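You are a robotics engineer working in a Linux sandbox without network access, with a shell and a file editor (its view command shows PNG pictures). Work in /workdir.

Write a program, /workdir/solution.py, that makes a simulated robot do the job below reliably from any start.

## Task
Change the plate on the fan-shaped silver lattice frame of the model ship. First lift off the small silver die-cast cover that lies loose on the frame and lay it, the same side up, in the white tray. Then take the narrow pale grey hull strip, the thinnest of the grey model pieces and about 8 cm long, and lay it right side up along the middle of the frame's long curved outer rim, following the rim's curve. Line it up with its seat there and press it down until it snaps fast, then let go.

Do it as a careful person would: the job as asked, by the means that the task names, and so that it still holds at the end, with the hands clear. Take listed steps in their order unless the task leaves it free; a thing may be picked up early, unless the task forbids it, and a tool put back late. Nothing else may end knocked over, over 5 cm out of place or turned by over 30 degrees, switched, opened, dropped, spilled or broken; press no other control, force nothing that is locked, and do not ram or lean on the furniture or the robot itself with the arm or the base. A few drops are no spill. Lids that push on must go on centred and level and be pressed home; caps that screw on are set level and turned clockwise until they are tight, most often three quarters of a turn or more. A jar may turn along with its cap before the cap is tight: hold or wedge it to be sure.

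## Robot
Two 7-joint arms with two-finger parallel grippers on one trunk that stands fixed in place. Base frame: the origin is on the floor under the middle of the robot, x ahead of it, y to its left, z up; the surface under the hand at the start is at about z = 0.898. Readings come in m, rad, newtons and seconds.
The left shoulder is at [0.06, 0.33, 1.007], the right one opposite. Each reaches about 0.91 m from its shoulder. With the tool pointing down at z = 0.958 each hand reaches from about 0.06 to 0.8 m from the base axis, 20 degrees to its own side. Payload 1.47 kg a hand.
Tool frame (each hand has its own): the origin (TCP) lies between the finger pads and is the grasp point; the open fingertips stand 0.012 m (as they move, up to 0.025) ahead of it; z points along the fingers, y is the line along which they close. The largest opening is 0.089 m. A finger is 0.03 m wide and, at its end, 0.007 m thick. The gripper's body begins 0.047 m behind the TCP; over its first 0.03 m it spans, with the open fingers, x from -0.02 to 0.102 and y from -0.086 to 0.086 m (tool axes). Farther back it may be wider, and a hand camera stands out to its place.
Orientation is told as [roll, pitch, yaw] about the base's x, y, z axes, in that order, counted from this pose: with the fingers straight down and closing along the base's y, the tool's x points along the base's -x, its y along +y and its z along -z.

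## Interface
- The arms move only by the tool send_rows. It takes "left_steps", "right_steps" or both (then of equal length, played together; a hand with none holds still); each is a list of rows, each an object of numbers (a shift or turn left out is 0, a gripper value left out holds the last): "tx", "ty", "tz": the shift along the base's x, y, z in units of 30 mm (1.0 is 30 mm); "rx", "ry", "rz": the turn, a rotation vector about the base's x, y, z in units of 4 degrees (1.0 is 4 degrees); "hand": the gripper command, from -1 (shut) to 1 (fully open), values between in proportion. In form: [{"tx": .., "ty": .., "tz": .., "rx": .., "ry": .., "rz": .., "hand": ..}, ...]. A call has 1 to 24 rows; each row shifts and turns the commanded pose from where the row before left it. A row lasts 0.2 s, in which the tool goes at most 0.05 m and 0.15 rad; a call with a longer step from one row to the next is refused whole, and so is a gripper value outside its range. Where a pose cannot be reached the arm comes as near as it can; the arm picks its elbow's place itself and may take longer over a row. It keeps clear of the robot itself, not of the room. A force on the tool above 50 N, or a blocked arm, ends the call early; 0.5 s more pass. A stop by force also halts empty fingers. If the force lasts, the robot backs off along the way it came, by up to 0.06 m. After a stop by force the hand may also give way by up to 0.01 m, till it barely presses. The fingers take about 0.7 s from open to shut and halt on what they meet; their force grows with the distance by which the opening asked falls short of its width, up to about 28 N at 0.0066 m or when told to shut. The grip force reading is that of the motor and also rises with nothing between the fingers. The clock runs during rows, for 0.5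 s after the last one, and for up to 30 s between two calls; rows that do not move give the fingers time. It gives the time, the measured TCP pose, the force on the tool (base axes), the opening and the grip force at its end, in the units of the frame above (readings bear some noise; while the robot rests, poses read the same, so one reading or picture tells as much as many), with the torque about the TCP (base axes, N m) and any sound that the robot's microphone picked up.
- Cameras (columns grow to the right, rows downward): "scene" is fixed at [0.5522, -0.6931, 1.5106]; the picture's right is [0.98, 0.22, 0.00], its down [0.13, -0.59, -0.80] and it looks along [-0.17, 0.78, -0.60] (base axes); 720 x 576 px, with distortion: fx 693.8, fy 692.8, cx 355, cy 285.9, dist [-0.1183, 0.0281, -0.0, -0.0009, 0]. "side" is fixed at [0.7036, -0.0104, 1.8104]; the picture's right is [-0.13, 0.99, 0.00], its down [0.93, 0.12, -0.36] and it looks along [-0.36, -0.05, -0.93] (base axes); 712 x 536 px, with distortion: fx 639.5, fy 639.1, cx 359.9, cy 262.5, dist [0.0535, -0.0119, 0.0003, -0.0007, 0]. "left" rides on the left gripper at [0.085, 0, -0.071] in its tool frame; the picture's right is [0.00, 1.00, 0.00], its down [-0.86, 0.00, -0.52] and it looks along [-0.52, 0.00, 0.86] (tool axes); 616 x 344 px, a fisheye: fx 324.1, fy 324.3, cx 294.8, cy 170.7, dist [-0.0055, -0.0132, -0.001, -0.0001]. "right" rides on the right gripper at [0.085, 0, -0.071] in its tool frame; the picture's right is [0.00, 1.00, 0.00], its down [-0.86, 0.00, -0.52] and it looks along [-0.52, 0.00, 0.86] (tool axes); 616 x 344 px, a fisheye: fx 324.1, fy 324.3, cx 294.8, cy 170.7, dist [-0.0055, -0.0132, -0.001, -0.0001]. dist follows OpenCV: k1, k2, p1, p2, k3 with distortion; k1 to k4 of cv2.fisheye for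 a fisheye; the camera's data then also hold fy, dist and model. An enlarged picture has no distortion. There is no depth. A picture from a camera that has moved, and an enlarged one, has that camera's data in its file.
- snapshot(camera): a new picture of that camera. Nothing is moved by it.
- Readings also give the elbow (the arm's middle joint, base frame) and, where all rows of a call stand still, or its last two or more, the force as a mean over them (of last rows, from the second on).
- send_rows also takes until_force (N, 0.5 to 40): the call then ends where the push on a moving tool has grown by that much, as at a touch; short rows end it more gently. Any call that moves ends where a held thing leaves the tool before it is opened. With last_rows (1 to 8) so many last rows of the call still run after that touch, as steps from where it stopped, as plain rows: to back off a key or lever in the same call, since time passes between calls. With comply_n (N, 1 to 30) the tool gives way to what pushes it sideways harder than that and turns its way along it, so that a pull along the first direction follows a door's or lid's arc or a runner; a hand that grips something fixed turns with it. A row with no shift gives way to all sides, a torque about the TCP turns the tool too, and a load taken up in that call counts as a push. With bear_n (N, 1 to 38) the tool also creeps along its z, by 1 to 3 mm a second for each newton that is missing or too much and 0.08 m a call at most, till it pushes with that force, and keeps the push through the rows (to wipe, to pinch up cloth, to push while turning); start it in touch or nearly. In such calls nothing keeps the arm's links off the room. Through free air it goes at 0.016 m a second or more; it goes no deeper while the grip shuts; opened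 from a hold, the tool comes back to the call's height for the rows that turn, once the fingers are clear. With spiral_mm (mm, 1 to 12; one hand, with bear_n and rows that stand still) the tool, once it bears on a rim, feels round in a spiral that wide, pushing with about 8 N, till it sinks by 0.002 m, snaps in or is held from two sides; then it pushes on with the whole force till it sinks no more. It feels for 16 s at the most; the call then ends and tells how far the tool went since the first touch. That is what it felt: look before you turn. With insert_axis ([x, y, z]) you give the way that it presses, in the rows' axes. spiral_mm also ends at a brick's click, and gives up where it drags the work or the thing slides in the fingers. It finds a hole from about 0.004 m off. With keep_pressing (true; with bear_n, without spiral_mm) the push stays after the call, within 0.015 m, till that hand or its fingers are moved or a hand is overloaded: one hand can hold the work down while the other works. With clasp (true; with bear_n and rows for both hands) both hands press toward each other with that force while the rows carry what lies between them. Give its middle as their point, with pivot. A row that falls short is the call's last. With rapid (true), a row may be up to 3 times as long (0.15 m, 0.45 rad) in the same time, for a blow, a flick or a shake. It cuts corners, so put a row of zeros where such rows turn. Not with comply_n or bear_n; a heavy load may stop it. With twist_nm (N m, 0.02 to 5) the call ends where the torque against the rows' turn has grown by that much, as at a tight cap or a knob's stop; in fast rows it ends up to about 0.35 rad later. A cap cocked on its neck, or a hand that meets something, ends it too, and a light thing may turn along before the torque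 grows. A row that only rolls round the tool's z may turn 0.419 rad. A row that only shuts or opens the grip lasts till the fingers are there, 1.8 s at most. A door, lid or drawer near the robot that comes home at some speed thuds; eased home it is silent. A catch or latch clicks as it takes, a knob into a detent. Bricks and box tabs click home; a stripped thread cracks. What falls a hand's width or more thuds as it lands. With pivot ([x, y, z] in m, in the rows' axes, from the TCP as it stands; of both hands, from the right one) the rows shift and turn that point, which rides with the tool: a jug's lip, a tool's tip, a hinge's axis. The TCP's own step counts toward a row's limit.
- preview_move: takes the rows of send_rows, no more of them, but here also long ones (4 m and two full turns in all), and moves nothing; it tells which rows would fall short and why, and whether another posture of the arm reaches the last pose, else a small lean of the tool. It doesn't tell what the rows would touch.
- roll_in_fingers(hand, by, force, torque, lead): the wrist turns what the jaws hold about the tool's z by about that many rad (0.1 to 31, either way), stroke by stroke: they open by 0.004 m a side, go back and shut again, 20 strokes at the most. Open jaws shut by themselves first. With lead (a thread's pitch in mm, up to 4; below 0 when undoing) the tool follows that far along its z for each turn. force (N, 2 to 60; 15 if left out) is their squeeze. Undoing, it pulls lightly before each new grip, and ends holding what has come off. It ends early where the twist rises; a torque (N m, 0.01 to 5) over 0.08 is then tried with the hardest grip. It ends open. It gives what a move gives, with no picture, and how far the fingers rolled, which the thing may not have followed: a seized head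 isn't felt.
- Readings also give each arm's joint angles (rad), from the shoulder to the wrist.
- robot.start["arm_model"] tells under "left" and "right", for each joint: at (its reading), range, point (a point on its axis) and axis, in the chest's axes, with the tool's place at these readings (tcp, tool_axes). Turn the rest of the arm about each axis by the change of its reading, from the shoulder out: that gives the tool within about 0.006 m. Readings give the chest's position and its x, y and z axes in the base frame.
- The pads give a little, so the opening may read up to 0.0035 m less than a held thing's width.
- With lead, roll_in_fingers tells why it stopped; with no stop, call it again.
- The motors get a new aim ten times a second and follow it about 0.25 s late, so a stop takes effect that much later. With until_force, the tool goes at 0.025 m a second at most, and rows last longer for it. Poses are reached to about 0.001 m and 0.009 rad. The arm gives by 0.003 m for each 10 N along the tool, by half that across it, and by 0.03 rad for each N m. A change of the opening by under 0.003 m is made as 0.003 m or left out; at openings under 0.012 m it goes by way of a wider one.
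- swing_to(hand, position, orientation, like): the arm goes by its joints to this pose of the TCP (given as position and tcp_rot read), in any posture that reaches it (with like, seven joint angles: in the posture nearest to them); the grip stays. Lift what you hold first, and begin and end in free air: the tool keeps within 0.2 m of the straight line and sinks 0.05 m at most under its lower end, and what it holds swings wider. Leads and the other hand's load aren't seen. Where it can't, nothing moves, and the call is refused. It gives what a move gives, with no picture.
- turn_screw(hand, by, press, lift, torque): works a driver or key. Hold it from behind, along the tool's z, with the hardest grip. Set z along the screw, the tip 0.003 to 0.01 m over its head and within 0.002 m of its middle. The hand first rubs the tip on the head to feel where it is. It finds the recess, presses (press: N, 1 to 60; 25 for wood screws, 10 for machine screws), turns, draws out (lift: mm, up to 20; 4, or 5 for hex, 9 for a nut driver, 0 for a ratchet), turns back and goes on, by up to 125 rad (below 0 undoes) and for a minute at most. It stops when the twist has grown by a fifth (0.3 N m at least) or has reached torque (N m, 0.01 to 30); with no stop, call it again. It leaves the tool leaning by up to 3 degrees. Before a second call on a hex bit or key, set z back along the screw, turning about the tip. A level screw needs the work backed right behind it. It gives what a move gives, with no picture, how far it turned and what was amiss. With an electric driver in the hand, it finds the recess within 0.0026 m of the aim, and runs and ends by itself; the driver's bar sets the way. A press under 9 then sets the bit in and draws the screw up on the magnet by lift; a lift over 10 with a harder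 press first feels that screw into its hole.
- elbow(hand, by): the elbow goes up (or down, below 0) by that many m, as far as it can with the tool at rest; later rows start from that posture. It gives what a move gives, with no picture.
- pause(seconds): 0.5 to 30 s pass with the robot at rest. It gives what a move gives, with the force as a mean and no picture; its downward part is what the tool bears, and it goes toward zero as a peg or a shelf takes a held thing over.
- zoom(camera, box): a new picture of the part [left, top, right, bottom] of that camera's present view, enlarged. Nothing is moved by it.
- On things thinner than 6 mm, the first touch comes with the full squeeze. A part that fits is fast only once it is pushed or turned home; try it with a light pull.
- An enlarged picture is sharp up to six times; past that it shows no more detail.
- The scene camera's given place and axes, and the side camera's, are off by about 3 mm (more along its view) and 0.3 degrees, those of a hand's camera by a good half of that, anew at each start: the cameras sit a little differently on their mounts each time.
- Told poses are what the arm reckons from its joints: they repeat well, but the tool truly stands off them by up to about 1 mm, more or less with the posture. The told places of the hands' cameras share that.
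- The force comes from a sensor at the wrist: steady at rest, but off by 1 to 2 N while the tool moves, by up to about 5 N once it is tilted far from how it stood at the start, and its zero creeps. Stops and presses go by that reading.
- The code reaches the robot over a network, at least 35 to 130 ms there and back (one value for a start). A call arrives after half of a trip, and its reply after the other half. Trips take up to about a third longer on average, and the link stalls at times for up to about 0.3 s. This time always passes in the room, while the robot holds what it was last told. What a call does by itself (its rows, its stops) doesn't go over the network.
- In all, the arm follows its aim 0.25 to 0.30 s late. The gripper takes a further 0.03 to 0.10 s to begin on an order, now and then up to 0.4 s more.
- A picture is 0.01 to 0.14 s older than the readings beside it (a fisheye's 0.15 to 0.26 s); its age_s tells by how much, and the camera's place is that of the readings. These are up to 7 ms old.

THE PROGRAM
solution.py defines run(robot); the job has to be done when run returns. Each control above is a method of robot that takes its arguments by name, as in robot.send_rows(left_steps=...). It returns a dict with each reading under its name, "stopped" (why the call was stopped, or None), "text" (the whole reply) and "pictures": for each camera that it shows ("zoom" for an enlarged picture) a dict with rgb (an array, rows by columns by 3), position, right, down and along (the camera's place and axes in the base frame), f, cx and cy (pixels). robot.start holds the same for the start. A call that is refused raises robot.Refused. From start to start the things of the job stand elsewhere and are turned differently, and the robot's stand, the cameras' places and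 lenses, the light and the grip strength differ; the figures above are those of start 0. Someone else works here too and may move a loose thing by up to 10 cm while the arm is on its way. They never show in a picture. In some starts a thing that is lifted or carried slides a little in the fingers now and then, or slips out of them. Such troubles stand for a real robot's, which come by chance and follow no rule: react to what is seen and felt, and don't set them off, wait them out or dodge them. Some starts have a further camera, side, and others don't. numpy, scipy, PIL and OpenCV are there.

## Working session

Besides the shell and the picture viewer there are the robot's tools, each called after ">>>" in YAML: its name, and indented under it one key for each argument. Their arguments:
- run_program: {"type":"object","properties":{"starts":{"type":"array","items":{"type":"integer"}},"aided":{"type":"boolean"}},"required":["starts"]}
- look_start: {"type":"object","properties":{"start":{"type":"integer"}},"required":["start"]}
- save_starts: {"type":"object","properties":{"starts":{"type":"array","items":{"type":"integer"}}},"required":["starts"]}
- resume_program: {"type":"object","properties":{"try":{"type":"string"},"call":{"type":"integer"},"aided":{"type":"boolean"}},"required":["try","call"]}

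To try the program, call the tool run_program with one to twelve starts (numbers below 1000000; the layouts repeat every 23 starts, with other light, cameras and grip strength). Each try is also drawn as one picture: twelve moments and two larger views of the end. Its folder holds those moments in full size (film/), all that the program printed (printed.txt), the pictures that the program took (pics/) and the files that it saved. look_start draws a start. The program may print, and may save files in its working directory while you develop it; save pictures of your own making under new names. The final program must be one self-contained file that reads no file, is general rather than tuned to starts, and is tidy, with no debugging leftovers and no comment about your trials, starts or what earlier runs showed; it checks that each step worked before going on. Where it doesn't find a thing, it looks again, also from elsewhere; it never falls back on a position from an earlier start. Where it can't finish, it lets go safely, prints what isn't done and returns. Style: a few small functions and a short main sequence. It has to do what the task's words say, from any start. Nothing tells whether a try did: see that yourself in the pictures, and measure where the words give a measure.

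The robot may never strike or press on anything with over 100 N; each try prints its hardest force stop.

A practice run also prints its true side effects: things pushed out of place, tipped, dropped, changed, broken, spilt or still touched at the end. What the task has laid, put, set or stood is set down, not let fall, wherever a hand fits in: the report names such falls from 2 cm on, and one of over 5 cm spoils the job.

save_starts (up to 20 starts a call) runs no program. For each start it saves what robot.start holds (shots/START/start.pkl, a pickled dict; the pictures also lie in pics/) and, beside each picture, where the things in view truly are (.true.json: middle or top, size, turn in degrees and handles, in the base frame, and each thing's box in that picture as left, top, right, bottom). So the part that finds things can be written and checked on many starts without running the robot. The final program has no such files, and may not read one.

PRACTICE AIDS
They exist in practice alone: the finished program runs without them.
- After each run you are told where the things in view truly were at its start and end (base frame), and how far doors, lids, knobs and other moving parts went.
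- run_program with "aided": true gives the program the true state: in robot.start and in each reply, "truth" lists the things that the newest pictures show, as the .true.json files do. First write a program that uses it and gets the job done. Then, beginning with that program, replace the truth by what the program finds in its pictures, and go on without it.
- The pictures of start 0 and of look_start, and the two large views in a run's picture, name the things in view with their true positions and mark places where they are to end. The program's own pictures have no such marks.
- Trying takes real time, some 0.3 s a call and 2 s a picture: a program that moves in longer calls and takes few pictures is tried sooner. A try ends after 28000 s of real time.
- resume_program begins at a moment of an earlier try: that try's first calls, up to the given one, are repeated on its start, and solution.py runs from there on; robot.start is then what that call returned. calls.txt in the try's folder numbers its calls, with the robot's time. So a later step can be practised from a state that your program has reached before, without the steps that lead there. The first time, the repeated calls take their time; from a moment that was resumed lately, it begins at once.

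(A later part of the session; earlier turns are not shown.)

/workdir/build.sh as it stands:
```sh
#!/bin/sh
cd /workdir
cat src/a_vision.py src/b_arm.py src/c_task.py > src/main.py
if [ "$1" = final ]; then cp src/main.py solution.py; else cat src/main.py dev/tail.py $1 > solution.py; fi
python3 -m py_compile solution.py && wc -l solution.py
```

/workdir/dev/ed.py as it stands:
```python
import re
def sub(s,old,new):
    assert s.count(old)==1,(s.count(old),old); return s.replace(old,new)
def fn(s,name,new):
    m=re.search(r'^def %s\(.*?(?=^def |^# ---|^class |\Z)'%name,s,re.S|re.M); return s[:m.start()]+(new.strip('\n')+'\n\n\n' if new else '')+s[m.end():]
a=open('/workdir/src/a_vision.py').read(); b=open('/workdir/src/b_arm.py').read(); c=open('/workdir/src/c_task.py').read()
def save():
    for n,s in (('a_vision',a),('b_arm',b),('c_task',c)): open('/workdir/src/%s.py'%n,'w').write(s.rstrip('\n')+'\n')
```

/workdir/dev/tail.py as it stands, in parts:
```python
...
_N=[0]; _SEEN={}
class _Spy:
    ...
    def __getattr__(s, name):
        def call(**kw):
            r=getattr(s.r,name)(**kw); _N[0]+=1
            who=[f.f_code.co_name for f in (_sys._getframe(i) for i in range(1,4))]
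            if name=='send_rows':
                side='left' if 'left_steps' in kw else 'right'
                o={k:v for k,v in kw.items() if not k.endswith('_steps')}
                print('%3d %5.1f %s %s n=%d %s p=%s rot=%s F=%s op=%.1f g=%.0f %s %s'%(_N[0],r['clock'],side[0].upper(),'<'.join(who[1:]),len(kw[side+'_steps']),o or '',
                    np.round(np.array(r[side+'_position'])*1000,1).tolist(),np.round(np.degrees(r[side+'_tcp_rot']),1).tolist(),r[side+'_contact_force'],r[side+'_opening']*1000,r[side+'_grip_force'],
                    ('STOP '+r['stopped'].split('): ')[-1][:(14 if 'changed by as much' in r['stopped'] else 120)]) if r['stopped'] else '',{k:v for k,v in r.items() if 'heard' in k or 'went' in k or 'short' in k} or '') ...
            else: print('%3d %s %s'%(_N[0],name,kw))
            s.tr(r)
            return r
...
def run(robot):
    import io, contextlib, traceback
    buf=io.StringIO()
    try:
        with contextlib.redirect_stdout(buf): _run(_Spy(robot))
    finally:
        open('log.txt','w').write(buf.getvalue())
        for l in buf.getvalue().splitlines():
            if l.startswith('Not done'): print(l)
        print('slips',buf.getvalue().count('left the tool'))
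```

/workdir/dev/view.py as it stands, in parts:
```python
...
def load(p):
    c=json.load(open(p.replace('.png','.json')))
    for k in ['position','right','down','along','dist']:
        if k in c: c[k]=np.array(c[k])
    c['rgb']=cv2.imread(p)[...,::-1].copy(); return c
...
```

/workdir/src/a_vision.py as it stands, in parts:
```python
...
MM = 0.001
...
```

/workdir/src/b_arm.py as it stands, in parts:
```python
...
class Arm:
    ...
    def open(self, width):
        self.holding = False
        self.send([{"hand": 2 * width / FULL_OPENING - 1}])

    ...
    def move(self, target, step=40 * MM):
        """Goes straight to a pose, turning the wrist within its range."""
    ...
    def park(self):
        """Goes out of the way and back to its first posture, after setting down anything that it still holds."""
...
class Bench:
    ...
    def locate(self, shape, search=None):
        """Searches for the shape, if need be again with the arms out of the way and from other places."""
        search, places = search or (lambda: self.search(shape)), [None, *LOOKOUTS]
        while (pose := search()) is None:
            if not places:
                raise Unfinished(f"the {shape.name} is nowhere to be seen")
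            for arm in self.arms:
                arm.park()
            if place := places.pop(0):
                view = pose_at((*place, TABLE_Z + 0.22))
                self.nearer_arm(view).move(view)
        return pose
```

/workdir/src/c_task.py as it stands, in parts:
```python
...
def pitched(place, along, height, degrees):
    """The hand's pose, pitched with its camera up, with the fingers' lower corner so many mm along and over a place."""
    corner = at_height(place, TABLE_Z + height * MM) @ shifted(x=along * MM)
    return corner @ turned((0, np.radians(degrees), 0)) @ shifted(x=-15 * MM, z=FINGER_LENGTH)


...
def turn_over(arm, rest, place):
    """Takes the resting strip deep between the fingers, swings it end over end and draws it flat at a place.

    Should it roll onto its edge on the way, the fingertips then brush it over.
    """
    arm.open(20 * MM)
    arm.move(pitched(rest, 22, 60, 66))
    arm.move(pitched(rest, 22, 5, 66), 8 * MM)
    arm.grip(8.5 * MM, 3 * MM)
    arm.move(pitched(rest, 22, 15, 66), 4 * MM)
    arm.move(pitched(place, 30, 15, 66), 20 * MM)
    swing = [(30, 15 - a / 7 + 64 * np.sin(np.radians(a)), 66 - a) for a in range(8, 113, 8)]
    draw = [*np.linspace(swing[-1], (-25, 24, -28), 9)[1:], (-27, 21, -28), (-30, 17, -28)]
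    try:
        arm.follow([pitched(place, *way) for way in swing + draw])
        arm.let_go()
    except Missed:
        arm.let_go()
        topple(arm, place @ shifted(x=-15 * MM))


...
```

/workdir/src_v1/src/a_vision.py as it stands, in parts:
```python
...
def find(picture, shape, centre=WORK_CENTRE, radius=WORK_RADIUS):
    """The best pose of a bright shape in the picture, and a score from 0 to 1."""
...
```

```bash
cd /workdir; python3 - <<'E'
import glob,json,re
for d in sorted(glob.glob('shots/*'),key=lambda s:int(s.split('/')[1])):
    f=glob.glob(d+'/pics/*scene*.true.json')[0]
    t=json.load(open(f)); t=t if isinstance(t,list) else t.get('things',t)
    print(d,[(x['name'][:12],x.get('centre',x.get('top',x.get('middle')))) for x in t if x['name'] in('metal ship frame','narrow hull strip')])
E
cat dev/x_turn.py | head -40
```

```text
shots/0 [('metal ship f', [0.42, -0.1, 0.903]), ('narrow hull ', [0.349, 0.148, 0.899])]
shots/1 [('metal ship f', [0.482, -0.05, 0.903]), ('narrow hull ', [0.449, 0.198, 0.899])]
shots/2 [('metal ship f', [0.39, -0.192, 0.903]), ('narrow hull ', [0.399, 0.148, 0.899])]
shots/3 [('metal ship f', [0.48, -0.1, 0.903]), ('narrow hull ', [0.449, 0.148, 0.899])]
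shots/4 [('metal ship f', [0.39, -0.16, 0.903]), ('narrow hull ', [0.399, 0.198, 0.899])]
shots/5 [('metal ship f', [0.465, -0.05, 0.903]), ('narrow hull ', [0.399, 0.198, 0.899])]
shots/6 [('metal ship f', [0.472, -0.1, 0.903]), ('narrow hull ', [0.399, 0.148, 0.899])]
shots/7 [('metal ship f', [0.288, -0.15, 0.903]), ('narrow hull ', [0.349, 0.098, 0.899])]
shots/8 [('metal ship f', [0.39, 0.003, 0.903]), ('narrow hull ', [0.399, 0.198, 0.899])]
shots/9 [('metal ship f', [0.449, -0.1, 0.903]), ('narrow hull ', [0.399, 0.148, 0.899])]
shots/10 [('metal ship f', [0.427, -0.05, 0.903]), ('narrow hull ', [0.399, 0.198, 0.899])]
shots/11 [('metal ship f', [0.39, -0.168, 0.903]), ('narrow hull ', [0.399, 0.148, 0.899])]

UNDER=Shape("under",[STRIP.polygons[0][::-1]*(-1000,1000)],height=2.5,cell=1.5,spacing=0.7,edge=1)
import pickle
def _bench(robot):
    st=pickle.load(open('/workdir/shots/0/start.pkl','rb'))
    s=dict(robot.start); s['arm_model']=st['arm_model']; s['pictures']={k:None for k in ('scene','left','right')}
    robot.start=s
    b=Bench(robot); b.pictures.clear(); return b
CORNER = shifted(x=15 * MM, z=-FINGER_LENGTH)
def turn_over(arm, strip, end, x, opening, shut, along=22, push=0):
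    middle = strip @ shifted(x=x * MM, y=-3 * MM)
    hand = level(middle @ turned((0, 0, end * np.pi / 2)))
    def tilted(along, height, angle):
        return at_height(hand, TABLE_Z + height * MM) @ shifted(x=along * MM) @ turned((0, np.radians(angle), 0)) @ np.linalg.inv(CORNER)
    arm.open(opening * MM)
    arm.move(tilted(along, 40, 66))
    arm.move(tilted(along, 8, 66), 10 * MM)
    arm.touch_down()
    if push: arm.send([{"tz": -push * MM / 0.03}])
    z=(arm.pose@CORNER)[2,3]-TABLE_Z
    arm.open(shut * MM); g=arm.opening
    r = along + 37
    swing = [(-37 + a + r * np.cos(np.radians(a)), a / 16 + r * np.sin(np.radians(a)), 66 - a) for a in range(8, 113, 8)]
    arm.follow([tilted(*w) for w in [*swing, *np.linspace(swing[-1], (-25, 16, -8), 12)[1:]]])
    st=arm.reply['stopped']; p=np.degrees(arm.reply[arm.side+'_tcp_rot'][1])
    arm.open(24 * MM)
    arm.move(at_height(level(arm.pose), TABLE_Z + 0.1))
    return 'z=%.1f grip=%.1f %s'%(z*1000,g*1000,'ESC@%.0f'%p if st else 'held')
def truth(bench):
    bench.look('left')
    return _SEEN['narrow hull strip']
VARIANTS={'blunt':dict(end=1,x=2,opening=18,shut=5.5),'blunt+push':dict(end=1,x=2,opening=18,shut=5.5,push=0.6),
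 'lip':dict(end=1,x=5.3,opening=7,shut=0,along=25),'lipP':dict(end=-1,x=5,opening=7,shut=0)}
TRIALS=['lip','blunt+push','lip','blunt+push','lip','blunt+push']
def _run(robot):
    bench=_bench(robot); bench.arms[1].park(); bench.arms[0].hover(pose_at((0.4,0.15,0.9),np.pi/2),0.12)
    todo=list(TRIALS)
    for k in range(2*len(TRIALS)+2):
        c,yaw,tilt=truth(bench)
        strip=pose_at(c,np.radians(yaw+90)); arm=bench.arms[0]
```

```bash
cd /workdir; python3 dev/rounds.py 062_start27 | grep -c STOP@; grep -h STOP runs/06[123]_*/log.txt | grep -v touch_down | grep -v "left the tool" | cut -c1-250 | head; python3 - <<'E'
exec(open('dev/ed.py').read())
c=sub(c,'''    arm.open(20 * MM)
    arm.move(pitched(rest, 22, 60, 66))''','''    arm.park()
    arm.open(20 * MM)
    arm.move(pitched(rest, 22, 60, 66))''')
save()
t=open('dev/tail.py').read()
t=sub(t,"""            else: print('%3d %s %s'%(_N[0],name,kw))""","""                i=r['text'].find('out of reach')
                if i>=0: print('      SHORT',r['text'][i:i+150].replace('\\n',' '),r[side+'_joint angles'])
            else: print('%3d %s %s'%(_N[0],name,kw if name!='swing_to' else kw['hand']))""")
t=sub(t,"""print('slips',buf.getvalue().count('left the tool'))""","""print('slips',buf.getvalue().count('left the tool'),'short',buf.getvalue().count('SHORT'))""")
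open('dev/tail.py','w').write(t)
E
./build.sh
```

```text
0
850 solution.py
```

>>> run_program:
  starts: [69,70,71,72,73,74,75,76,77,78,79,80]
  aided: true

```text
start 69: the program ran to its end; ended at 112 s after 76 calls; force stops 0; side effects: none; picture: runs/067_start69/film.png
truly, at the start (base frame, m): die-cast hull cover middle [0.451, -0.101, 0.912], turned -90.0 degrees; parts tray top [0.62, -0.05, 0.903], turned -90.0 degrees; metal ship frame middle [0.42, -0.1, 0.903], turned -90.0 degrees; narrow hull strip middle [0.349, 0.148, 0.899], turned -90.0 degrees; tweezers middle [0.596, 0.08, 0.905], turned -21.0 degrees; tweezers leg middle [0.591, 0.088, 0.905], turned to -0.0 degrees (shut 0.0, open 5.0); strip of black tape middle [0.549, -0.211, 0.9], turned -90.0 degrees; phone middle [0.595, 0.243, 0.906], turned -96.0 degrees; remote number 9 key middle [0.651, 0.16, 0.917], slid to -0.0 (shut 0.0, open 0.001); remote number 8 key middle [0.654, 0.17, 0.917], slid to -0.0 (shut 0.0, open 0.001); measuring cup middle [0.664, 0.11, 0.916], turned -90.0 degrees; remote number 6 key middle [0.661, 0.157, 0.917], slid to -0.0 (shut 0.0, open 0.001); remote number 7 key middle [0.657, 0.181, 0.917], slid to -0.0 (shut 0.0, open 0.001); remote number 5 key middle [0.664, 0.167, 0.917], slid to -0.0 (shut 0.0, open 0.001); parts tray middle [0.62, -0.05, 0.91], turned -90.0 degrees; remote number 3 key middle [0.671, 0.154, 0.917], slid to -0.0 (shut 0.0, open 0.001)
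truly, at the end (base frame, m): die-cast hull cover middle [0.615, -0.05, 0.909], turned -91.0 degrees; parts tray top [0.62, -0.05, 0.903], turned -90.0 degrees; metal ship frame middle [0.419, -0.1, 0.903], turned -90.0 degrees; model holder stand middle [0.56, -0.492, 0.93], turned -90.0 degrees; pipette middle [0.543, 0.458, 0.905], turned 8.0 degrees; work light key middle [0.573, 0.493, 0.936], slid to -0.0 (shut 0.0, open 0.001); bridge deck middle [0.348, 0.663, 0.907], turned -90.0 degrees; white charging plug middle [0.527, 0.519, 0.9], turned 180.0 degrees; mixing cup middle [0.581, 0.44, 0.92], turned -50.0 degrees; cable clip middle [0.557, 0.355, 0.906], turned -62.0 degrees; pocket work light middle [0.593, 0.488, 0.915], turned -90.0 degrees; hand drill grip middle [0.597, -0.491, 0.914], turned -86.0 degrees; black pigment tub middle [0.534, -0.639, 0.922], turned -90.0 degrees; work light dimmer key middle [0.617, 0.493, 0.936], slid to -0.0 (shut 0.0, open 0.001); pink sanding stick middle [0.601, -0.435, 0.902], turned -28.0 degrees; lamp remote key middle [0.613, 0.393, 0.922], slid to -0.0 (shut 0.0, open 0.001)
truly, parts that move: tweezers leg turns from 0 (shut) to 5 (open) degrees: -0 at the start, -0 to -0 on the way, -0 at the end; remote number 9 key slides from 0 (shut) to 1 (open) mm: -0 at the start, -0 to -0 on the way, -0 at the end; remote number 8 key slides from 0 (shut) to 1 (open) mm: -0 at the start, -0 to -0 on the way, -0 at the end; remote number 6 key slides from 0 (shut) to 1 (open) mm: -0 at the start, -0 to -0 on the way, -0 at the end; remote number 7 key slides from 0 (shut) to 1 (open) mm: -0 at the start, -0 to -0 on the way, -0 at the end; remote number 5 key slides from 0 (shut) to 1 (open) mm: -0 at the start, -0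 to -0 on the way, -0 at the end; remote number 3 key slides from 0 (shut) to 1 (open) mm: -0 at the start, -0 to -0 on the way, -0 at the end; work light key slides from 0 (shut) to 1 (open) mm: -0 at the start, -0 to -0 on the way, -0 at the end
slips 0 short 0

start 70: the program ran to its end; ended at 132 s after 81 calls; force stops 0; side effects: none; picture: runs/067_start70/film.png
truly, at the start (base frame, m): die-cast hull cover middle [0.513, -0.051, 0.912], turned -90.0 degrees; parts tray top [0.72, 0.0, 0.903], turned -90.0 degrees; metal ship frame middle [0.482, -0.05, 0.903], turned -90.0 degrees; narrow hull strip middle [0.449, 0.198, 0.899], turned -90.0 degrees; strip of black tape middle [0.649, -0.161, 0.9], turned -90.0 degrees; nipper handle middle [0.711, -0.177, 0.904], turned to -0.0 degrees (shut 0.0, open 16.0); parts tray middle [0.72, 0.0, 0.91], turned -90.0 degrees; computer mouse middle [0.711, -0.287, 0.918], turned -78.0 degrees; sprue nippers middle [0.757, -0.18, 0.904], turned -106.0 degrees; window insert middle [0.699, -0.352, 0.901], turned -19.0 degrees; tweezers middle [0.696, 0.13, 0.905], turned -21.0 degrees; tweezers leg middle [0.691, 0.138, 0.905], turned to -0.0 degrees (shut 0.0, open 5.0)
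truly, at the end (base frame, m): die-cast hull cover middle [0.722, 0.0, 0.909], turned 89.0 degrees; parts tray top [0.72, 0.0, 0.903], turned -90.0 degrees; metal ship frame middle [0.482, -0.05, 0.903], turned -90.0 degrees; bridge deck middle [0.448, 0.713, 0.907], turned -90.0 degrees; model holder stand middle [0.66, -0.442, 0.93], turned -90.0 degrees; pipette middle [0.643, 0.508, 0.905], turned 8.0 degrees; black pigment tub middle [0.634, -0.589, 0.922], turned -90.0 degrees; white charging plug middle [0.627, 0.569, 0.9], turned 180.0 degrees; cable clip middle [0.657, 0.405, 0.906], turned -62.0 degrees; work light key middle [0.673, 0.543, 0.936], slid to -0.0 (shut 0.0, open 0.001); mixing cup middle [0.681, 0.49, 0.92], turned -50.0 degrees; starboard frame screw middle [0.401, -0.094, 0.913], turned to 0.0 degrees (shut 0.0, open 3240.0); hand drill grip middle [0.697, -0.441, 0.914], turned -86.0 degrees
truly, parts that move: nipper handle turns from 0 (shut) to 16 (open) degrees: -0 at the start, -0 to -0 on the way, -0 at the end; tweezers leg turns from 0 (shut) to 5 (open) degrees: -0 at the start, -0 to -0 on the way, -0 at the end; remote number 9 key slides from 0 (shut) to 1 (open) mm: -0 at the start, -0 to -0 on the way, -0 at the end; starboard frame screw turns from 0 (shut) to 3240 (open) degrees: -0 at the start, -0 to -0 on the way, 0 at the end; port frame screw turns from 0 (shut) to 3240 (open) degrees: -0 at the start, -0 to -0 on the way, 0 at the end; remote channel down key slides from 0 (shut) to 1 (open) mm: -0 at the start, -0 to -0 on the way, -0 at the end; torch button slides from 0 (shut) to 2 (open) mm: -0 at the start, -0 to -0 on the way, -0 at the end; lamp remote key slides from 0 (shut) to 1 (open) mm: -0 at the start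, -0 to -0 on the way, -0 at the end
slips 0 short 0

start 71: the program ran to its end; ended at 133 s after 94 calls; force stops 0; side effects: none; picture: runs/067_start71/film.png
truly, at the start (base frame, m): die-cast hull cover middle [0.421, -0.193, 0.912], turned -90.0 degrees; parts tray top [0.67, -0.05, 0.903], turned -90.0 degrees; metal ship frame middle [0.39, -0.192, 0.903], turned -90.0 degrees; narrow hull strip middle [0.399, 0.148, 0.899], turned -90.0 degrees; strip of black tape middle [0.599, -0.211, 0.9], turned -90.0 degrees; nipper handle middle [0.661, -0.227, 0.904], turned to -0.0 degrees (shut 0.0, open 16.0); computer mouse middle [0.661, -0.337, 0.918], turned -78.0 degrees; tweezers middle [0.646, 0.08, 0.905], turned -21.0 degrees; tweezers leg middle [0.641, 0.088, 0.905], turned to -0.0 degrees (shut 0.0, open 5.0); phone middle [0.645, 0.243, 0.906], turned -96.0 degrees; parts tray middle [0.67, -0.05, 0.91], turned -90.0 degrees; window insert middle [0.649, -0.402, 0.901], turned -19.0 degrees; sprue nippers middle [0.707, -0.23, 0.904], turned -106.0 degrees; model holder stand middle [0.61, -0.492, 0.93], turned -90.0 degrees; window insert middle [0.659, -0.403, 0.901], turned -7.0 degrees; remote number 9 key middle [0.701, 0.161, 0.917], slid to -0.0 (shut 0.0, open 0.001)
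truly, at the end (base frame, m): die-cast hull cover middle [0.666, -0.047, 0.909], turned -91.0 degrees; parts tray top [0.67, -0.05, 0.903], turned -90.0 degrees; metal ship frame middle [0.39, -0.192, 0.903], turned -90.0 degrees; bridge deck middle [0.398, 0.663, 0.907], turned -90.0 degrees; model holder stand middle [0.61, -0.492, 0.93], turned -90.0 degrees; pipette middle [0.593, 0.458, 0.905], turned 8.0 degrees; white charging plug middle [0.576, 0.519, 0.9], turned 180.0 degrees; work light key middle [0.623, 0.493, 0.936], slid to -0.0 (shut 0.0, open 0.001); mixing cup middle [0.631, 0.441, 0.92], turned -50.0 degrees; cable clip middle [0.607, 0.355, 0.906], turned -62.0 degrees; narrow hull strip middle [0.476, -0.194, 0.909], turned -90.0 degrees; black pigment tub middle [0.584, -0.639, 0.922], turned -90.0 degrees; pocket work light middle [0.643, 0.488, 0.915], turned -90.0 degrees; hand drill grip middle [0.647, -0.491, 0.914], turned -86.0 degrees; pink sanding stick middle [0.651, -0.435, 0.902], turned -28.0 degrees; window insert middle [0.649, -0.402, 0.901], turned -19.0 degrees
truly, parts that move: nipper handle turns from 0 (shut) to 16 (open) degrees: -0 at the start, -0 to -0 on the way, -0 at the end; tweezers leg turns from 0 (shut) to 5 (open) degrees: -0 at the start, -0 to -0 on the way, -0 at the end; remote number 9 key slides from 0 (shut) to 1 (open) mm: -0 at the start, -0 to -0 on the way, -0 at the end; work light key slides from 0 (shut) to 1 (open) mm: -0 at the start, -0 to -0 on the way, -0 at the end; port frame screw turns from 0 (shut) to 3240 (open) degrees: -0 at the start, -0 to -0 on the way, 0 at the end; starboard frame screw turns from 0 (shut) to 3240 (open) degrees: -0 at the start, -0 to -0 on the way, 0 at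 the end; remote channel down key slides from 0 (shut) to 1 (open) mm: -0 at the start, -0 to -0 on the way, -0 at the end; torch button slides from 0 (shut) to 2 (open) mm: -0 at the start, -0 to -0 on the way, -0 at the end
slips 0 short 4

start 72: the program ran to its end; ended at 129 s after 84 calls; force stops 0; side effects: none; picture: runs/067_start72/film.png
truly, at the start (base frame, m): die-cast hull cover middle [0.511, -0.101, 0.912], turned -90.0 degrees; parts tray top [0.72, -0.05, 0.903], turned -90.0 degrees; metal ship frame middle [0.48, -0.1, 0.903], turned -90.0 degrees; narrow hull strip middle [0.449, 0.148, 0.899], turned -90.0 degrees; strip of black tape middle [0.649, -0.211, 0.9], turned -90.0 degrees; tweezers middle [0.696, 0.08, 0.905], turned -21.0 degrees; tweezers leg middle [0.691, 0.088, 0.905], turned to -0.0 degrees (shut 0.0, open 5.0); phone middle [0.695, 0.243, 0.906], turned -96.0 degrees; cable clip middle [0.657, 0.355, 0.906], turned -62.0 degrees; nipper handle middle [0.711, -0.227, 0.904], turned to -0.0 degrees (shut 0.0, open 16.0); remote number 9 key middle [0.751, 0.16, 0.917], slid to -0.0 (shut 0.0, open 0.001); remote number 8 key middle [0.754, 0.17, 0.917], slid to -0.0 (shut 0.0, open 0.001); remote number 7 key middle [0.757, 0.181, 0.917], slid to -0.0 (shut 0.0, open 0.001); parts tray middle [0.72, -0.05, 0.91], turned -90.0 degrees; remote number 6 key middle [0.761, 0.157, 0.917], slid to -0.0 (shut 0.0, open 0.001)
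truly, at the end (base frame, m): die-cast hull cover middle [0.721, -0.05, 0.909], turned 89.0 degrees; parts tray top [0.72, -0.05, 0.903], turned -90.0 degrees; metal ship frame middle [0.479, -0.101, 0.903], turned -90.0 degrees; bridge deck middle [0.448, 0.663, 0.907], turned -90.0 degrees; model holder stand middle [0.66, -0.492, 0.93], turned -90.0 degrees; pipette middle [0.643, 0.458, 0.905], turned 8.0 degrees; white charging plug middle [0.627, 0.519, 0.9], turned 180.0 degrees; work light key middle [0.673, 0.493, 0.936], slid to -0.0 (shut 0.0, open 0.001); cable clip middle [0.657, 0.355, 0.906], turned -62.0 degrees; mixing cup middle [0.681, 0.44, 0.92], turned -50.0 degrees; black pigment tub middle [0.634, -0.639, 0.922], turned -90.0 degrees; water bottle cap middle [0.45, 0.86, 1.051], turned -90.0 degrees; pocket work light middle [0.693, 0.488, 0.915], turned -90.0 degrees; hand drill grip middle [0.697, -0.491, 0.914], turned -86.0 degrees
truly, parts that move: tweezers leg turns from 0 (shut) to 5 (open) degrees: -0 at the start, -0 to -0 on the way, -0 at the end; nipper handle turns from 0 (shut) to 16 (open) degrees: -0 at the start, -0 to -0 on the way, -0 at the end; remote number 9 key slides from 0 (shut) to 1 (open) mm: -0 at the start, -0 to -0 on the way, -0 at the end; remote number 8 key slides from 0 (shut) to 1 (open) mm: -0 at the start, -0 to -0 on the way, -0 at the end; remote number 7 key slides from 0 (shut) to 1 (open) mm: -0 at the start, -0 to -0 on the way, -0 at the end; remote number 6 key slides from 0 (shut) to 1 (open) mm: -0 at the start, -0 to -0 on the way, -0 at the end; work light key slides from 0 (shut) to 1 (open) mm: -0 at the start, -0 to -0 on the way, -0 at the end; port frame screw turns from 0 (shut)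 to 3240 (open) degrees: -0 at the start, -0 to -0 on the way, 0 at the end
slips 0 short 3

start 73: the program ran to its end; ended at 144 s after 99 calls; force stops 0; side effects: none; picture: runs/067_start73/film.png
truly, at the start (base frame, m): die-cast hull cover middle [0.421, -0.161, 0.912], turned -90.0 degrees; parts tray top [0.67, 0.0, 0.903], turned -90.0 degrees; metal ship frame middle [0.39, -0.16, 0.903], turned -90.0 degrees; port frame screw middle [0.309, -0.116, 0.913], turned to -0.0 degrees (shut 0.0, open 3240.0); starboard frame screw middle [0.309, -0.204, 0.913], turned to -0.0 degrees (shut 0.0, open 3240.0); narrow hull strip middle [0.399, 0.198, 0.899], turned -90.0 degrees; strip of black tape middle [0.599, -0.161, 0.9], turned -90.0 degrees; tweezers middle [0.646, 0.13, 0.905], turned -21.0 degrees; tweezers leg middle [0.641, 0.138, 0.905], turned to -0.0 degrees (shut 0.0, open 5.0); nipper handle middle [0.661, -0.177, 0.904], turned to -0.0 degrees (shut 0.0, open 16.0); parts tray middle [0.67, 0.0, 0.91], turned -90.0 degrees; computer mouse middle [0.661, -0.287, 0.918], turned -78.0 degrees; phone middle [0.645, 0.293, 0.906], turned -96.0 degrees; remote number 9 key middle [0.701, 0.21, 0.917], slid to -0.0 (shut 0.0, open 0.001); measuring cup middle [0.714, 0.16, 0.916], turned -90.0 degrees; remote number 8 key middle [0.704, 0.22, 0.917], slid to -0.0 (shut 0.0, open 0.001)
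truly, at the end (base frame, m): die-cast hull cover middle [0.665, 0.007, 0.909], turned -92.0 degrees; parts tray top [0.67, 0.0, 0.903], turned -90.0 degrees; metal ship frame middle [0.39, -0.16, 0.903], turned -90.0 degrees; model holder stand middle [0.61, -0.442, 0.93], turned -90.0 degrees; pipette middle [0.593, 0.508, 0.905], turned 8.0 degrees; bridge deck middle [0.398, 0.713, 0.907], turned -90.0 degrees; black pigment tub middle [0.584, -0.589, 0.922], turned -90.0 degrees; cable clip middle [0.607, 0.405, 0.906], turned -62.0 degrees; white charging plug middle [0.577, 0.569, 0.9], turned 180.0 degrees; work light key middle [0.623, 0.543, 0.936], slid to -0.0 (shut 0.0, open 0.001); mixing cup middle [0.631, 0.49, 0.92], turned -50.0 degrees; hand drill grip middle [0.647, -0.441, 0.914], turned -86.0 degrees; pocket work light middle [0.643, 0.538, 0.915], turned -90.0 degrees; lamp remote key middle [0.663, 0.443, 0.922], slid to -0.0 (shut 0.0, open 0.001); narrow hull strip middle [0.476, -0.162, 0.909], turned -90.0 degrees; work light dimmer key middle [0.667, 0.543, 0.936], slid to -0.0 (shut 0.0, open 0.001)
truly, parts that move: port frame screw turns from 0 (shut) to 3240 (open) degrees: -0 at the start, -0 to -0 on the way, 0 at the end; starboard frame screw turns from 0 (shut) to 3240 (open) degrees: -0 at the start, -0 to -0 on the way, 0 at the end; tweezers leg turns from 0 (shut) to 5 (open) degrees: -0 at the start, -0 to -0 on the way, -0 at the end; nipper handle turns from 0 (shut) to 16 (open) degrees: -0 at the start, -0 to -0 on the way, -0 at the end; remote number 9 key slides from 0 (shut) to 1 (open) mm: -0 at the start, -0 to -0 on the way, -0 at the end; remote number 8 key slides from 0 (shut) to 1 (open) mm: -0 at the start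, -0 to -0 on the way, -0 at the end; work light key slides from 0 (shut) to 1 (open) mm: -0 at the start, -0 to -0 on the way, -0 at the end; remote channel down key slides from 0 (shut) to 1 (open) mm: -0 at the start, -0 to -0 on the way, -0 at the end
slips 1 short 4

start 74: the program ran to its end; ended at 128 s after 86 calls; force stops 0; side effects: none; picture: runs/067_start74/film.png
truly, at the start (base frame, m): die-cast hull cover middle [0.496, -0.051, 0.912], turned -90.0 degrees; parts tray top [0.67, 0.0, 0.903], turned -90.0 degrees; metal ship frame middle [0.465, -0.05, 0.903], turned -90.0 degrees; narrow hull strip middle [0.399, 0.198, 0.899], turned -90.0 degrees; starboard frame screw middle [0.384, -0.094, 0.913], turned to -0.0 degrees (shut 0.0, open 3240.0); port frame screw middle [0.384, -0.006, 0.913], turned to -0.0 degrees (shut 0.0, open 3240.0); phone middle [0.645, 0.293, 0.906], turned -96.0 degrees; tweezers leg middle [0.641, 0.138, 0.905], turned to -0.0 degrees (shut 0.0, open 5.0); tweezers middle [0.646, 0.13, 0.905], turned -21.0 degrees; cable clip middle [0.607, 0.405, 0.906], turned -62.0 degrees; strip of black tape middle [0.599, -0.161, 0.9], turned -90.0 degrees; remote number 9 key middle [0.701, 0.211, 0.917], slid to -0.0 (shut 0.0, open 0.001); remote number 8 key middle [0.704, 0.221, 0.917], slid to -0.0 (shut 0.0, open 0.001); remote number 7 key middle [0.707, 0.231, 0.917], slid to -0.0 (shut 0.0, open 0.001); remote number 6 key middle [0.711, 0.208, 0.917], slid to -0.0 (shut 0.0, open 0.001); remote number 5 key middle [0.714, 0.218, 0.917], slid to -0.0 (shut 0.0, open 0.001)
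truly, at the end (base frame, m): die-cast hull cover middle [0.672, 0.004, 0.909], turned 88.0 degrees; parts tray top [0.67, 0.0, 0.903], turned -90.0 degrees; metal ship frame middle [0.463, -0.05, 0.903], turned -90.0 degrees; model holder stand middle [0.61, -0.442, 0.93], turned -90.0 degrees; pipette middle [0.593, 0.508, 0.905], turned 8.0 degrees; bridge deck middle [0.398, 0.713, 0.907], turned -90.0 degrees; black pigment tub middle [0.584, -0.589, 0.922], turned -90.0 degrees; cable clip middle [0.607, 0.405, 0.906], turned -62.0 degrees; white charging plug middle [0.576, 0.569, 0.9], turned 180.0 degrees; work light key middle [0.623, 0.543, 0.936], slid to -0.0 (shut 0.0, open 0.001); mixing cup middle [0.631, 0.491, 0.92], turned -50.0 degrees; hand drill grip middle [0.647, -0.441, 0.914], turned -86.0 degrees; pocket work light middle [0.643, 0.538, 0.915], turned -90.0 degrees; lamp remote key middle [0.663, 0.444, 0.922], slid to -0.0 (shut 0.0, open 0.001); work light dimmer key middle [0.667, 0.544, 0.936], slid to -0.0 (shut 0.0, open 0.001); camera record key middle [0.632, 0.645, 0.949], slid to -0.0 (shut 0.0, open 0.001)
truly, parts that move: starboard frame screw turns from 0 (shut) to 3240 (open) degrees: -0 at the start, -0 to -0 on the way, 0 at the end; port frame screw turns from 0 (shut) to 3240 (open) degrees: -0 at the start, -0 to -0 on the way, 0 at the end; tweezers leg turns from 0 (shut) to 5 (open) degrees: -0 at the start, -0 to -0 on the way, -0 at the end; remote number 9 key slides from 0 (shut) to 1 (open) mm: -0 at the start, -0 to -0 on the way, -0 at the end; remote number 8 key slides from 0 (shut) to 1 (open) mm: -0 at the start, -0 to -0 on the way, -0 at the end; remote number 7 key slides from 0 (shut) to 1 (open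) mm: -0 at the start, -0 to -0 on the way, -0 at the end; remote number 6 key slides from 0 (shut) to 1 (open) mm: -0 at the start, -0 to -0 on the way, -0 at the end; remote number 5 key slides from 0 (shut) to 1 (open) mm: -0 at the start, -0 to -0 on the way, -0 at the end
slips 0 short 4

start 75: the program ran to its end; ended at 188 s after 133 calls; force stops 0; side effects: none; picture: runs/067_start75/film.png
truly, at the start (base frame, m): die-cast hull cover middle [0.503, -0.101, 0.912], turned -90.0 degrees; parts tray top [0.67, -0.05, 0.903], turned -90.0 degrees; metal ship frame middle [0.472, -0.1, 0.903], turned -90.0 degrees; narrow hull strip middle [0.399, 0.148, 0.899], turned -90.0 degrees; strip of black tape middle [0.599, -0.211, 0.9], turned -90.0 degrees; tweezers middle [0.646, 0.08, 0.905], turned -21.0 degrees; tweezers leg middle [0.641, 0.088, 0.905], turned to -0.0 degrees (shut 0.0, open 5.0); phone middle [0.645, 0.243, 0.906], turned -96.0 degrees; cable clip middle [0.607, 0.355, 0.906], turned -62.0 degrees; nipper handle middle [0.661, -0.227, 0.904], turned to -0.0 degrees (shut 0.0, open 16.0); remote number 9 key middle [0.701, 0.16, 0.917], slid to -0.0 (shut 0.0, open 0.001); remote number 8 key middle [0.704, 0.17, 0.917], slid to -0.0 (shut 0.0, open 0.001); remote number 7 key middle [0.707, 0.181, 0.917], slid to -0.0 (shut 0.0, open 0.001); computer mouse middle [0.661, -0.337, 0.918], turned -78.0 degrees; remote number 6 key middle [0.711, 0.157, 0.917], slid to -0.0 (shut 0.0, open 0.001); remote number 5 key middle [0.714, 0.167, 0.917], slid to -0.0 (shut 0.0, open 0.001)
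truly, at the end (base frame, m): die-cast hull cover middle [0.664, -0.05, 0.909], turned -92.0 degrees; parts tray top [0.67, -0.05, 0.903], turned -90.0 degrees; metal ship frame middle [0.468, -0.1, 0.903], turned -90.0 degrees; bridge deck middle [0.398, 0.663, 0.907], turned -90.0 degrees; model holder stand middle [0.61, -0.492, 0.93], turned -90.0 degrees; pipette middle [0.593, 0.458, 0.905], turned 8.0 degrees; white charging plug middle [0.577, 0.519, 0.9], turned 180.0 degrees; work light key middle [0.623, 0.493, 0.936], slid to -0.0 (shut 0.0, open 0.001); mixing cup middle [0.631, 0.44, 0.92], turned -50.0 degrees; cable clip middle [0.607, 0.355, 0.906], turned -62.0 degrees; black pigment tub middle [0.584, -0.639, 0.922], turned -90.0 degrees; pocket work light middle [0.643, 0.488, 0.915], turned -90.0 degrees; hand drill grip middle [0.647, -0.491, 0.914], turned -86.0 degrees; pink sanding stick middle [0.651, -0.435, 0.902], turned -28.0 degrees; lamp remote key middle [0.663, 0.393, 0.922], slid to -0.0 (shut 0.0, open 0.001); window insert middle [0.649, -0.402, 0.901], turned -19.0 degrees
truly, parts that move: tweezers leg turns from 0 (shut) to 5 (open) degrees: -0 at the start, -0 to -0 on the way, -0 at the end; nipper handle turns from 0 (shut) to 16 (open) degrees: -0 at the start, -0 to -0 on the way, -0 at the end; remote number 9 key slides from 0 (shut) to 1 (open) mm: -0 at the start, -0 to -0 on the way, -0 at the end; remote number 8 key slides from 0 (shut) to 1 (open) mm: -0 at the start, -0 to -0 on the way, -0 at the end; remote number 7 key slides from 0 (shut) to 1 (open) mm: -0 at the start, -0 to -0 on the way, -0 at the end; remote number 6 key slides from 0 (shut) to 1 (open) mm: -0 at the start, -0 to -0 on the way, -0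 at the end; remote number 5 key slides from 0 (shut) to 1 (open) mm: -0 at the start, -0 to -0 on the way, -0 at the end; work light key slides from 0 (shut) to 1 (open) mm: -0 at the start, -0 to -0 on the way, -0 at the end
slips 0 short 1

start 76: the program ran to its end; ended at 117 s after 78 calls; force stops 0; side effects: none; picture: runs/067_start76/film.png
truly, at the start (base frame, m): die-cast hull cover middle [0.319, -0.151, 0.912], turned -90.0 degrees; parts tray top [0.62, -0.1, 0.903], turned -90.0 degrees; metal ship frame middle [0.288, -0.15, 0.903], turned -90.0 degrees; narrow hull strip middle [0.349, 0.098, 0.899], turned -90.0 degrees; starboard frame screw middle [0.207, -0.194, 0.913], turned to -0.0 degrees (shut 0.0, open 3240.0); port frame screw middle [0.207, -0.106, 0.913], turned to -0.0 degrees (shut 0.0, open 3240.0); tweezers middle [0.596, 0.03, 0.905], turned -21.0 degrees; tweezers leg middle [0.591, 0.038, 0.905], turned to -0.0 degrees (shut 0.0, open 5.0); phone middle [0.595, 0.193, 0.906], turned -96.0 degrees; strip of black tape middle [0.549, -0.261, 0.9], turned -90.0 degrees; cable clip middle [0.557, 0.305, 0.906], turned -62.0 degrees; measuring cup middle [0.664, 0.06, 0.916], turned -90.0 degrees; wooden stick middle [0.673, 0.077, 0.911], turned 141.0 degrees; long screwdriver middle [0.643, 0.096, 0.904], turned 156.0 degrees; parts tray middle [0.62, -0.1, 0.91], turned -90.0 degrees; remote control middle [0.694, 0.108, 0.908], turned -107.0 degrees
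truly, at the end (base frame, m): die-cast hull cover middle [0.618, -0.095, 0.909], turned -91.0 degrees; parts tray top [0.62, -0.1, 0.903], turned -90.0 degrees; metal ship frame middle [0.288, -0.15, 0.903], turned -90.0 degrees; bridge deck middle [0.348, 0.613, 0.907], turned -90.0 degrees; white charging plug middle [0.527, 0.469, 0.9], turned 180.0 degrees; work light key middle [0.573, 0.443, 0.936], slid to -0.0 (shut 0.0, open 0.001); pipette middle [0.543, 0.408, 0.905], turned 8.0 degrees; model holder stand middle [0.56, -0.542, 0.93], turned -90.0 degrees; mixing cup middle [0.581, 0.39, 0.92], turned -50.0 degrees; pocket work light middle [0.593, 0.438, 0.915], turned -90.0 degrees; cable clip middle [0.557, 0.305, 0.906], turned -62.0 degrees; water bottle cap middle [0.35, 0.81, 1.051], turned -90.0 degrees; window insert middle [0.599, -0.452, 0.901], turned -19.0 degrees; hand drill grip middle [0.597, -0.541, 0.914], turned -86.0 degrees; small camera middle [0.607, 0.544, 0.922], turned -148.0 degrees; pink sanding stick middle [0.601, -0.485, 0.902], turned -28.0 degrees
truly, parts that move: starboard frame screw turns from 0 (shut) to 3240 (open) degrees: -0 at the start, -0 to -0 on the way, 0 at the end; port frame screw turns from 0 (shut) to 3240 (open) degrees: -0 at the start, -0 to -0 on the way, 0 at the end; tweezers leg turns from 0 (shut) to 5 (open) degrees: -0 at the start, -0 to -0 on the way, -0 at the end; work light key slides from 0 (shut) to 1 (open) mm: -0 at the start, -0 to -0 on the way, -0 at the end; nipper handle turns from 0 (shut) to 16 (open) degrees: -0 at the start, -0 to -0 on the way, -0 at the end; lamp remote key slides from 0 (shut) to 1 (open) mm: -0 at the start, -0 to -0 on the way, -0 at the end; remote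 channel down key slides from 0 (shut) to 1 (open) mm: -0 at the start, -0 to -0 on the way, -0 at the end; torch button slides from 0 (shut) to 2 (open) mm: -0 at the start, -0 to -0 on the way, -0 at the end
slips 0 short 0

start 77: the program ran to its end; ended at 126 s after 77 calls; force stops 0; side effects: none; picture: runs/067_start77/film.png
truly, at the start (base frame, m): die-cast hull cover middle [0.421, 0.002, 0.912], turned -90.0 degrees; parts tray top [0.67, 0.0, 0.903], turned -90.0 degrees; metal ship frame middle [0.39, 0.003, 0.903], turned -90.0 degrees; narrow hull strip middle [0.399, 0.198, 0.899], turned -90.0 degrees; strip of black tape middle [0.599, -0.161, 0.9], turned -90.0 degrees; nipper handle middle [0.661, -0.177, 0.904], turned to -0.0 degrees (shut 0.0, open 16.0); parts tray middle [0.67, 0.0, 0.91], turned -90.0 degrees; tweezers middle [0.646, 0.13, 0.905], turned -21.0 degrees; tweezers leg middle [0.641, 0.138, 0.905], turned to -0.0 degrees (shut 0.0, open 5.0); phone middle [0.645, 0.293, 0.906], turned -96.0 degrees; computer mouse middle [0.661, -0.287, 0.918], turned -78.0 degrees; sprue nippers middle [0.707, -0.18, 0.904], turned -106.0 degrees; cable clip middle [0.607, 0.405, 0.906], turned -62.0 degrees; measuring cup middle [0.714, 0.16, 0.916], turned -90.0 degrees; remote number 4 key middle [0.717, 0.228, 0.917], slid to -0.0 (shut 0.0, open 0.001); remote number 3 key middle [0.721, 0.204, 0.917], slid to -0.0 (shut 0.0, open 0.001)
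truly, at the end (base frame, m): die-cast hull cover middle [0.668, -0.007, 0.909], turned 90.0 degrees; parts tray top [0.67, 0.0, 0.903], turned -90.0 degrees; metal ship frame middle [0.39, 0.003, 0.903], turned -90.0 degrees; model holder stand middle [0.61, -0.442, 0.93], turned -90.0 degrees; pipette middle [0.593, 0.508, 0.905], turned 8.0 degrees; black pigment tub middle [0.584, -0.589, 0.922], turned -90.0 degrees; cable clip middle [0.607, 0.405, 0.906], turned -62.0 degrees; work light key middle [0.623, 0.543, 0.936], slid to -0.0 (shut 0.0, open 0.001); mixing cup middle [0.631, 0.491, 0.92], turned -50.0 degrees; hand drill grip middle [0.647, -0.441, 0.914], turned -86.0 degrees; pocket work light middle [0.643, 0.538, 0.915], turned -90.0 degrees; lamp remote key middle [0.663, 0.444, 0.922], slid to -0.0 (shut 0.0, open 0.001); work light dimmer key middle [0.667, 0.544, 0.936], slid to -0.0 (shut 0.0, open 0.001); pink sanding stick middle [0.651, -0.385, 0.902], turned -28.0 degrees; lamp remote middle [0.664, 0.439, 0.91], turned -99.0 degrees; window insert middle [0.649, -0.352, 0.901], turned -19.0 degrees
truly, parts that move: nipper handle turns from 0 (shut) to 16 (open) degrees: -0 at the start, -0 to -0 on the way, -0 at the end; tweezers leg turns from 0 (shut) to 5 (open) degrees: -0 at the start, -0 to -0 on the way, -0 at the end; remote number 4 key slides from 0 (shut) to 1 (open) mm: -0 at the start, -0 to -0 on the way, -0 at the end; remote number 3 key slides from 0 (shut) to 1 (open) mm: -0 at the start, -0 to -0 on the way, -0 at the end; work light key slides from 0 (shut) to 1 (open) mm: -0 at the start, -0 to -0 on the way, -0 at the end; lamp remote key slides from 0 (shut) to 1 (open) mm: -0 at the start, -0 to -0 on the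 way, -0 at the end; port frame screw turns from 0 (shut) to 3240 (open) degrees: -0 at the start, -0 to -0 on the way, 0 at the end; starboard frame screw turns from 0 (shut) to 3240 (open) degrees: -0 at the start, -0 to -0 on the way, 0 at the end
slips 0 short 4

start 78: the program ran to its end; ended at 206 s after 132 calls; force stops 0; side effects: none; picture: runs/067_start78/film.png
truly, at the start (base frame, m): die-cast hull cover middle [0.48, -0.101, 0.912], turned -90.0 degrees; parts tray top [0.67, -0.05, 0.903], turned -90.0 degrees; metal ship frame middle [0.449, -0.1, 0.903], turned -90.0 degrees; narrow hull strip middle [0.399, 0.148, 0.899], turned -90.0 degrees; strip of black tape middle [0.599, -0.211, 0.9], turned -90.0 degrees; tweezers middle [0.646, 0.08, 0.905], turned -21.0 degrees; tweezers leg middle [0.641, 0.088, 0.905], turned to -0.0 degrees (shut 0.0, open 5.0); phone middle [0.645, 0.243, 0.906], turned -96.0 degrees; nipper handle middle [0.661, -0.227, 0.904], turned to -0.0 degrees (shut 0.0, open 16.0); cable clip middle [0.607, 0.355, 0.906], turned -62.0 degrees; parts tray middle [0.67, -0.05, 0.91], turned -90.0 degrees; remote number 9 key middle [0.701, 0.16, 0.917], slid to -0.0 (shut 0.0, open 0.001); computer mouse middle [0.661, -0.337, 0.918], turned -78.0 degrees; remote number 8 key middle [0.704, 0.17, 0.917], slid to -0.0 (shut 0.0, open 0.001); remote number 7 key middle [0.707, 0.181, 0.917], slid to -0.0 (shut 0.0, open 0.001); remote number 6 key middle [0.711, 0.157, 0.917], slid to -0.0 (shut 0.0, open 0.001)
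truly, at the end (base frame, m): die-cast hull cover middle [0.673, -0.047, 0.909], turned 89.0 degrees; parts tray top [0.67, -0.05, 0.903], turned -90.0 degrees; metal ship frame middle [0.449, -0.1, 0.903], turned -90.0 degrees; bridge deck middle [0.398, 0.663, 0.907], turned -90.0 degrees; model holder stand middle [0.61, -0.492, 0.93], turned -90.0 degrees; pipette middle [0.593, 0.458, 0.905], turned 8.0 degrees; white charging plug middle [0.577, 0.519, 0.9], turned 180.0 degrees; work light key middle [0.623, 0.493, 0.936], slid to -0.0 (shut 0.0, open 0.001); mixing cup middle [0.631, 0.44, 0.92], turned -50.0 degrees; cable clip middle [0.607, 0.355, 0.906], turned -62.0 degrees; black pigment tub middle [0.584, -0.639, 0.922], turned -90.0 degrees; camera record key middle [0.633, 0.595, 0.949], slid to -0.0 (shut 0.0, open 0.001); pocket work light middle [0.643, 0.488, 0.915], turned -90.0 degrees; hand drill grip middle [0.647, -0.491, 0.914], turned -86.0 degrees; work light dimmer key middle [0.667, 0.493, 0.936], slid to -0.0 (shut 0.0, open 0.001); pink sanding stick middle [0.651, -0.435, 0.902], turned -28.0 degrees
truly, parts that move: tweezers leg turns from 0 (shut) to 5 (open) degrees: -0 at the start, -0 to -0 on the way, -0 at the end; nipper handle turns from 0 (shut) to 16 (open) degrees: -0 at the start, -0 to -0 on the way, -0 at the end; remote number 9 key slides from 0 (shut) to 1 (open) mm: -0 at the start, -0 to -0 on the way, -0 at the end; remote number 8 key slides from 0 (shut) to 1 (open) mm: -0 at the start, -0 to -0 on the way, -0 at the end; remote number 7 key slides from 0 (shut) to 1 (open) mm: -0 at the start, -0 to -0 on the way, -0 at the end; remote number 6 key slides from 0 (shut) to 1 (open) mm: -0 at the start,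 -0 to -0 on the way, -0 at the end; work light key slides from 0 (shut) to 1 (open) mm: -0 at the start, -0 to -0 on the way, -0 at the end; camera record key slides from 0 (shut) to 1 (open) mm: -0 at the start, -0 to -0 on the way, -0 at the end
slips 1 short 1

start 79: the program ran to its end; ended at 255 s after 179 calls; force stops 0; side effects: none; picture: runs/067_start79/film.png
truly, at the start (base frame, m): die-cast hull cover middle [0.458, -0.051, 0.912], turned -90.0 degrees; parts tray top [0.67, 0.0, 0.903], turned -90.0 degrees; metal ship frame middle [0.427, -0.05, 0.903], turned -90.0 degrees; narrow hull strip middle [0.399, 0.198, 0.899], turned -90.0 degrees; strip of black tape middle [0.599, -0.161, 0.9], turned -90.0 degrees; nipper handle middle [0.661, -0.177, 0.904], turned to -0.0 degrees (shut 0.0, open 16.0); tweezers middle [0.646, 0.13, 0.905], turned -21.0 degrees; parts tray middle [0.67, 0.0, 0.91], turned -90.0 degrees; tweezers leg middle [0.641, 0.138, 0.905], turned to -0.0 degrees (shut 0.0, open 5.0); computer mouse middle [0.661, -0.287, 0.918], turned -78.0 degrees; phone middle [0.645, 0.293, 0.906], turned -96.0 degrees; sprue nippers middle [0.707, -0.18, 0.904], turned -106.0 degrees; cable clip middle [0.607, 0.405, 0.906], turned -62.0 degrees; remote number 7 key middle [0.707, 0.231, 0.917], slid to -0.0 (shut 0.0, open 0.001); remote number 6 key middle [0.711, 0.207, 0.917], slid to -0.0 (shut 0.0, open 0.001); measuring cup middle [0.714, 0.16, 0.916], turned -90.0 degrees
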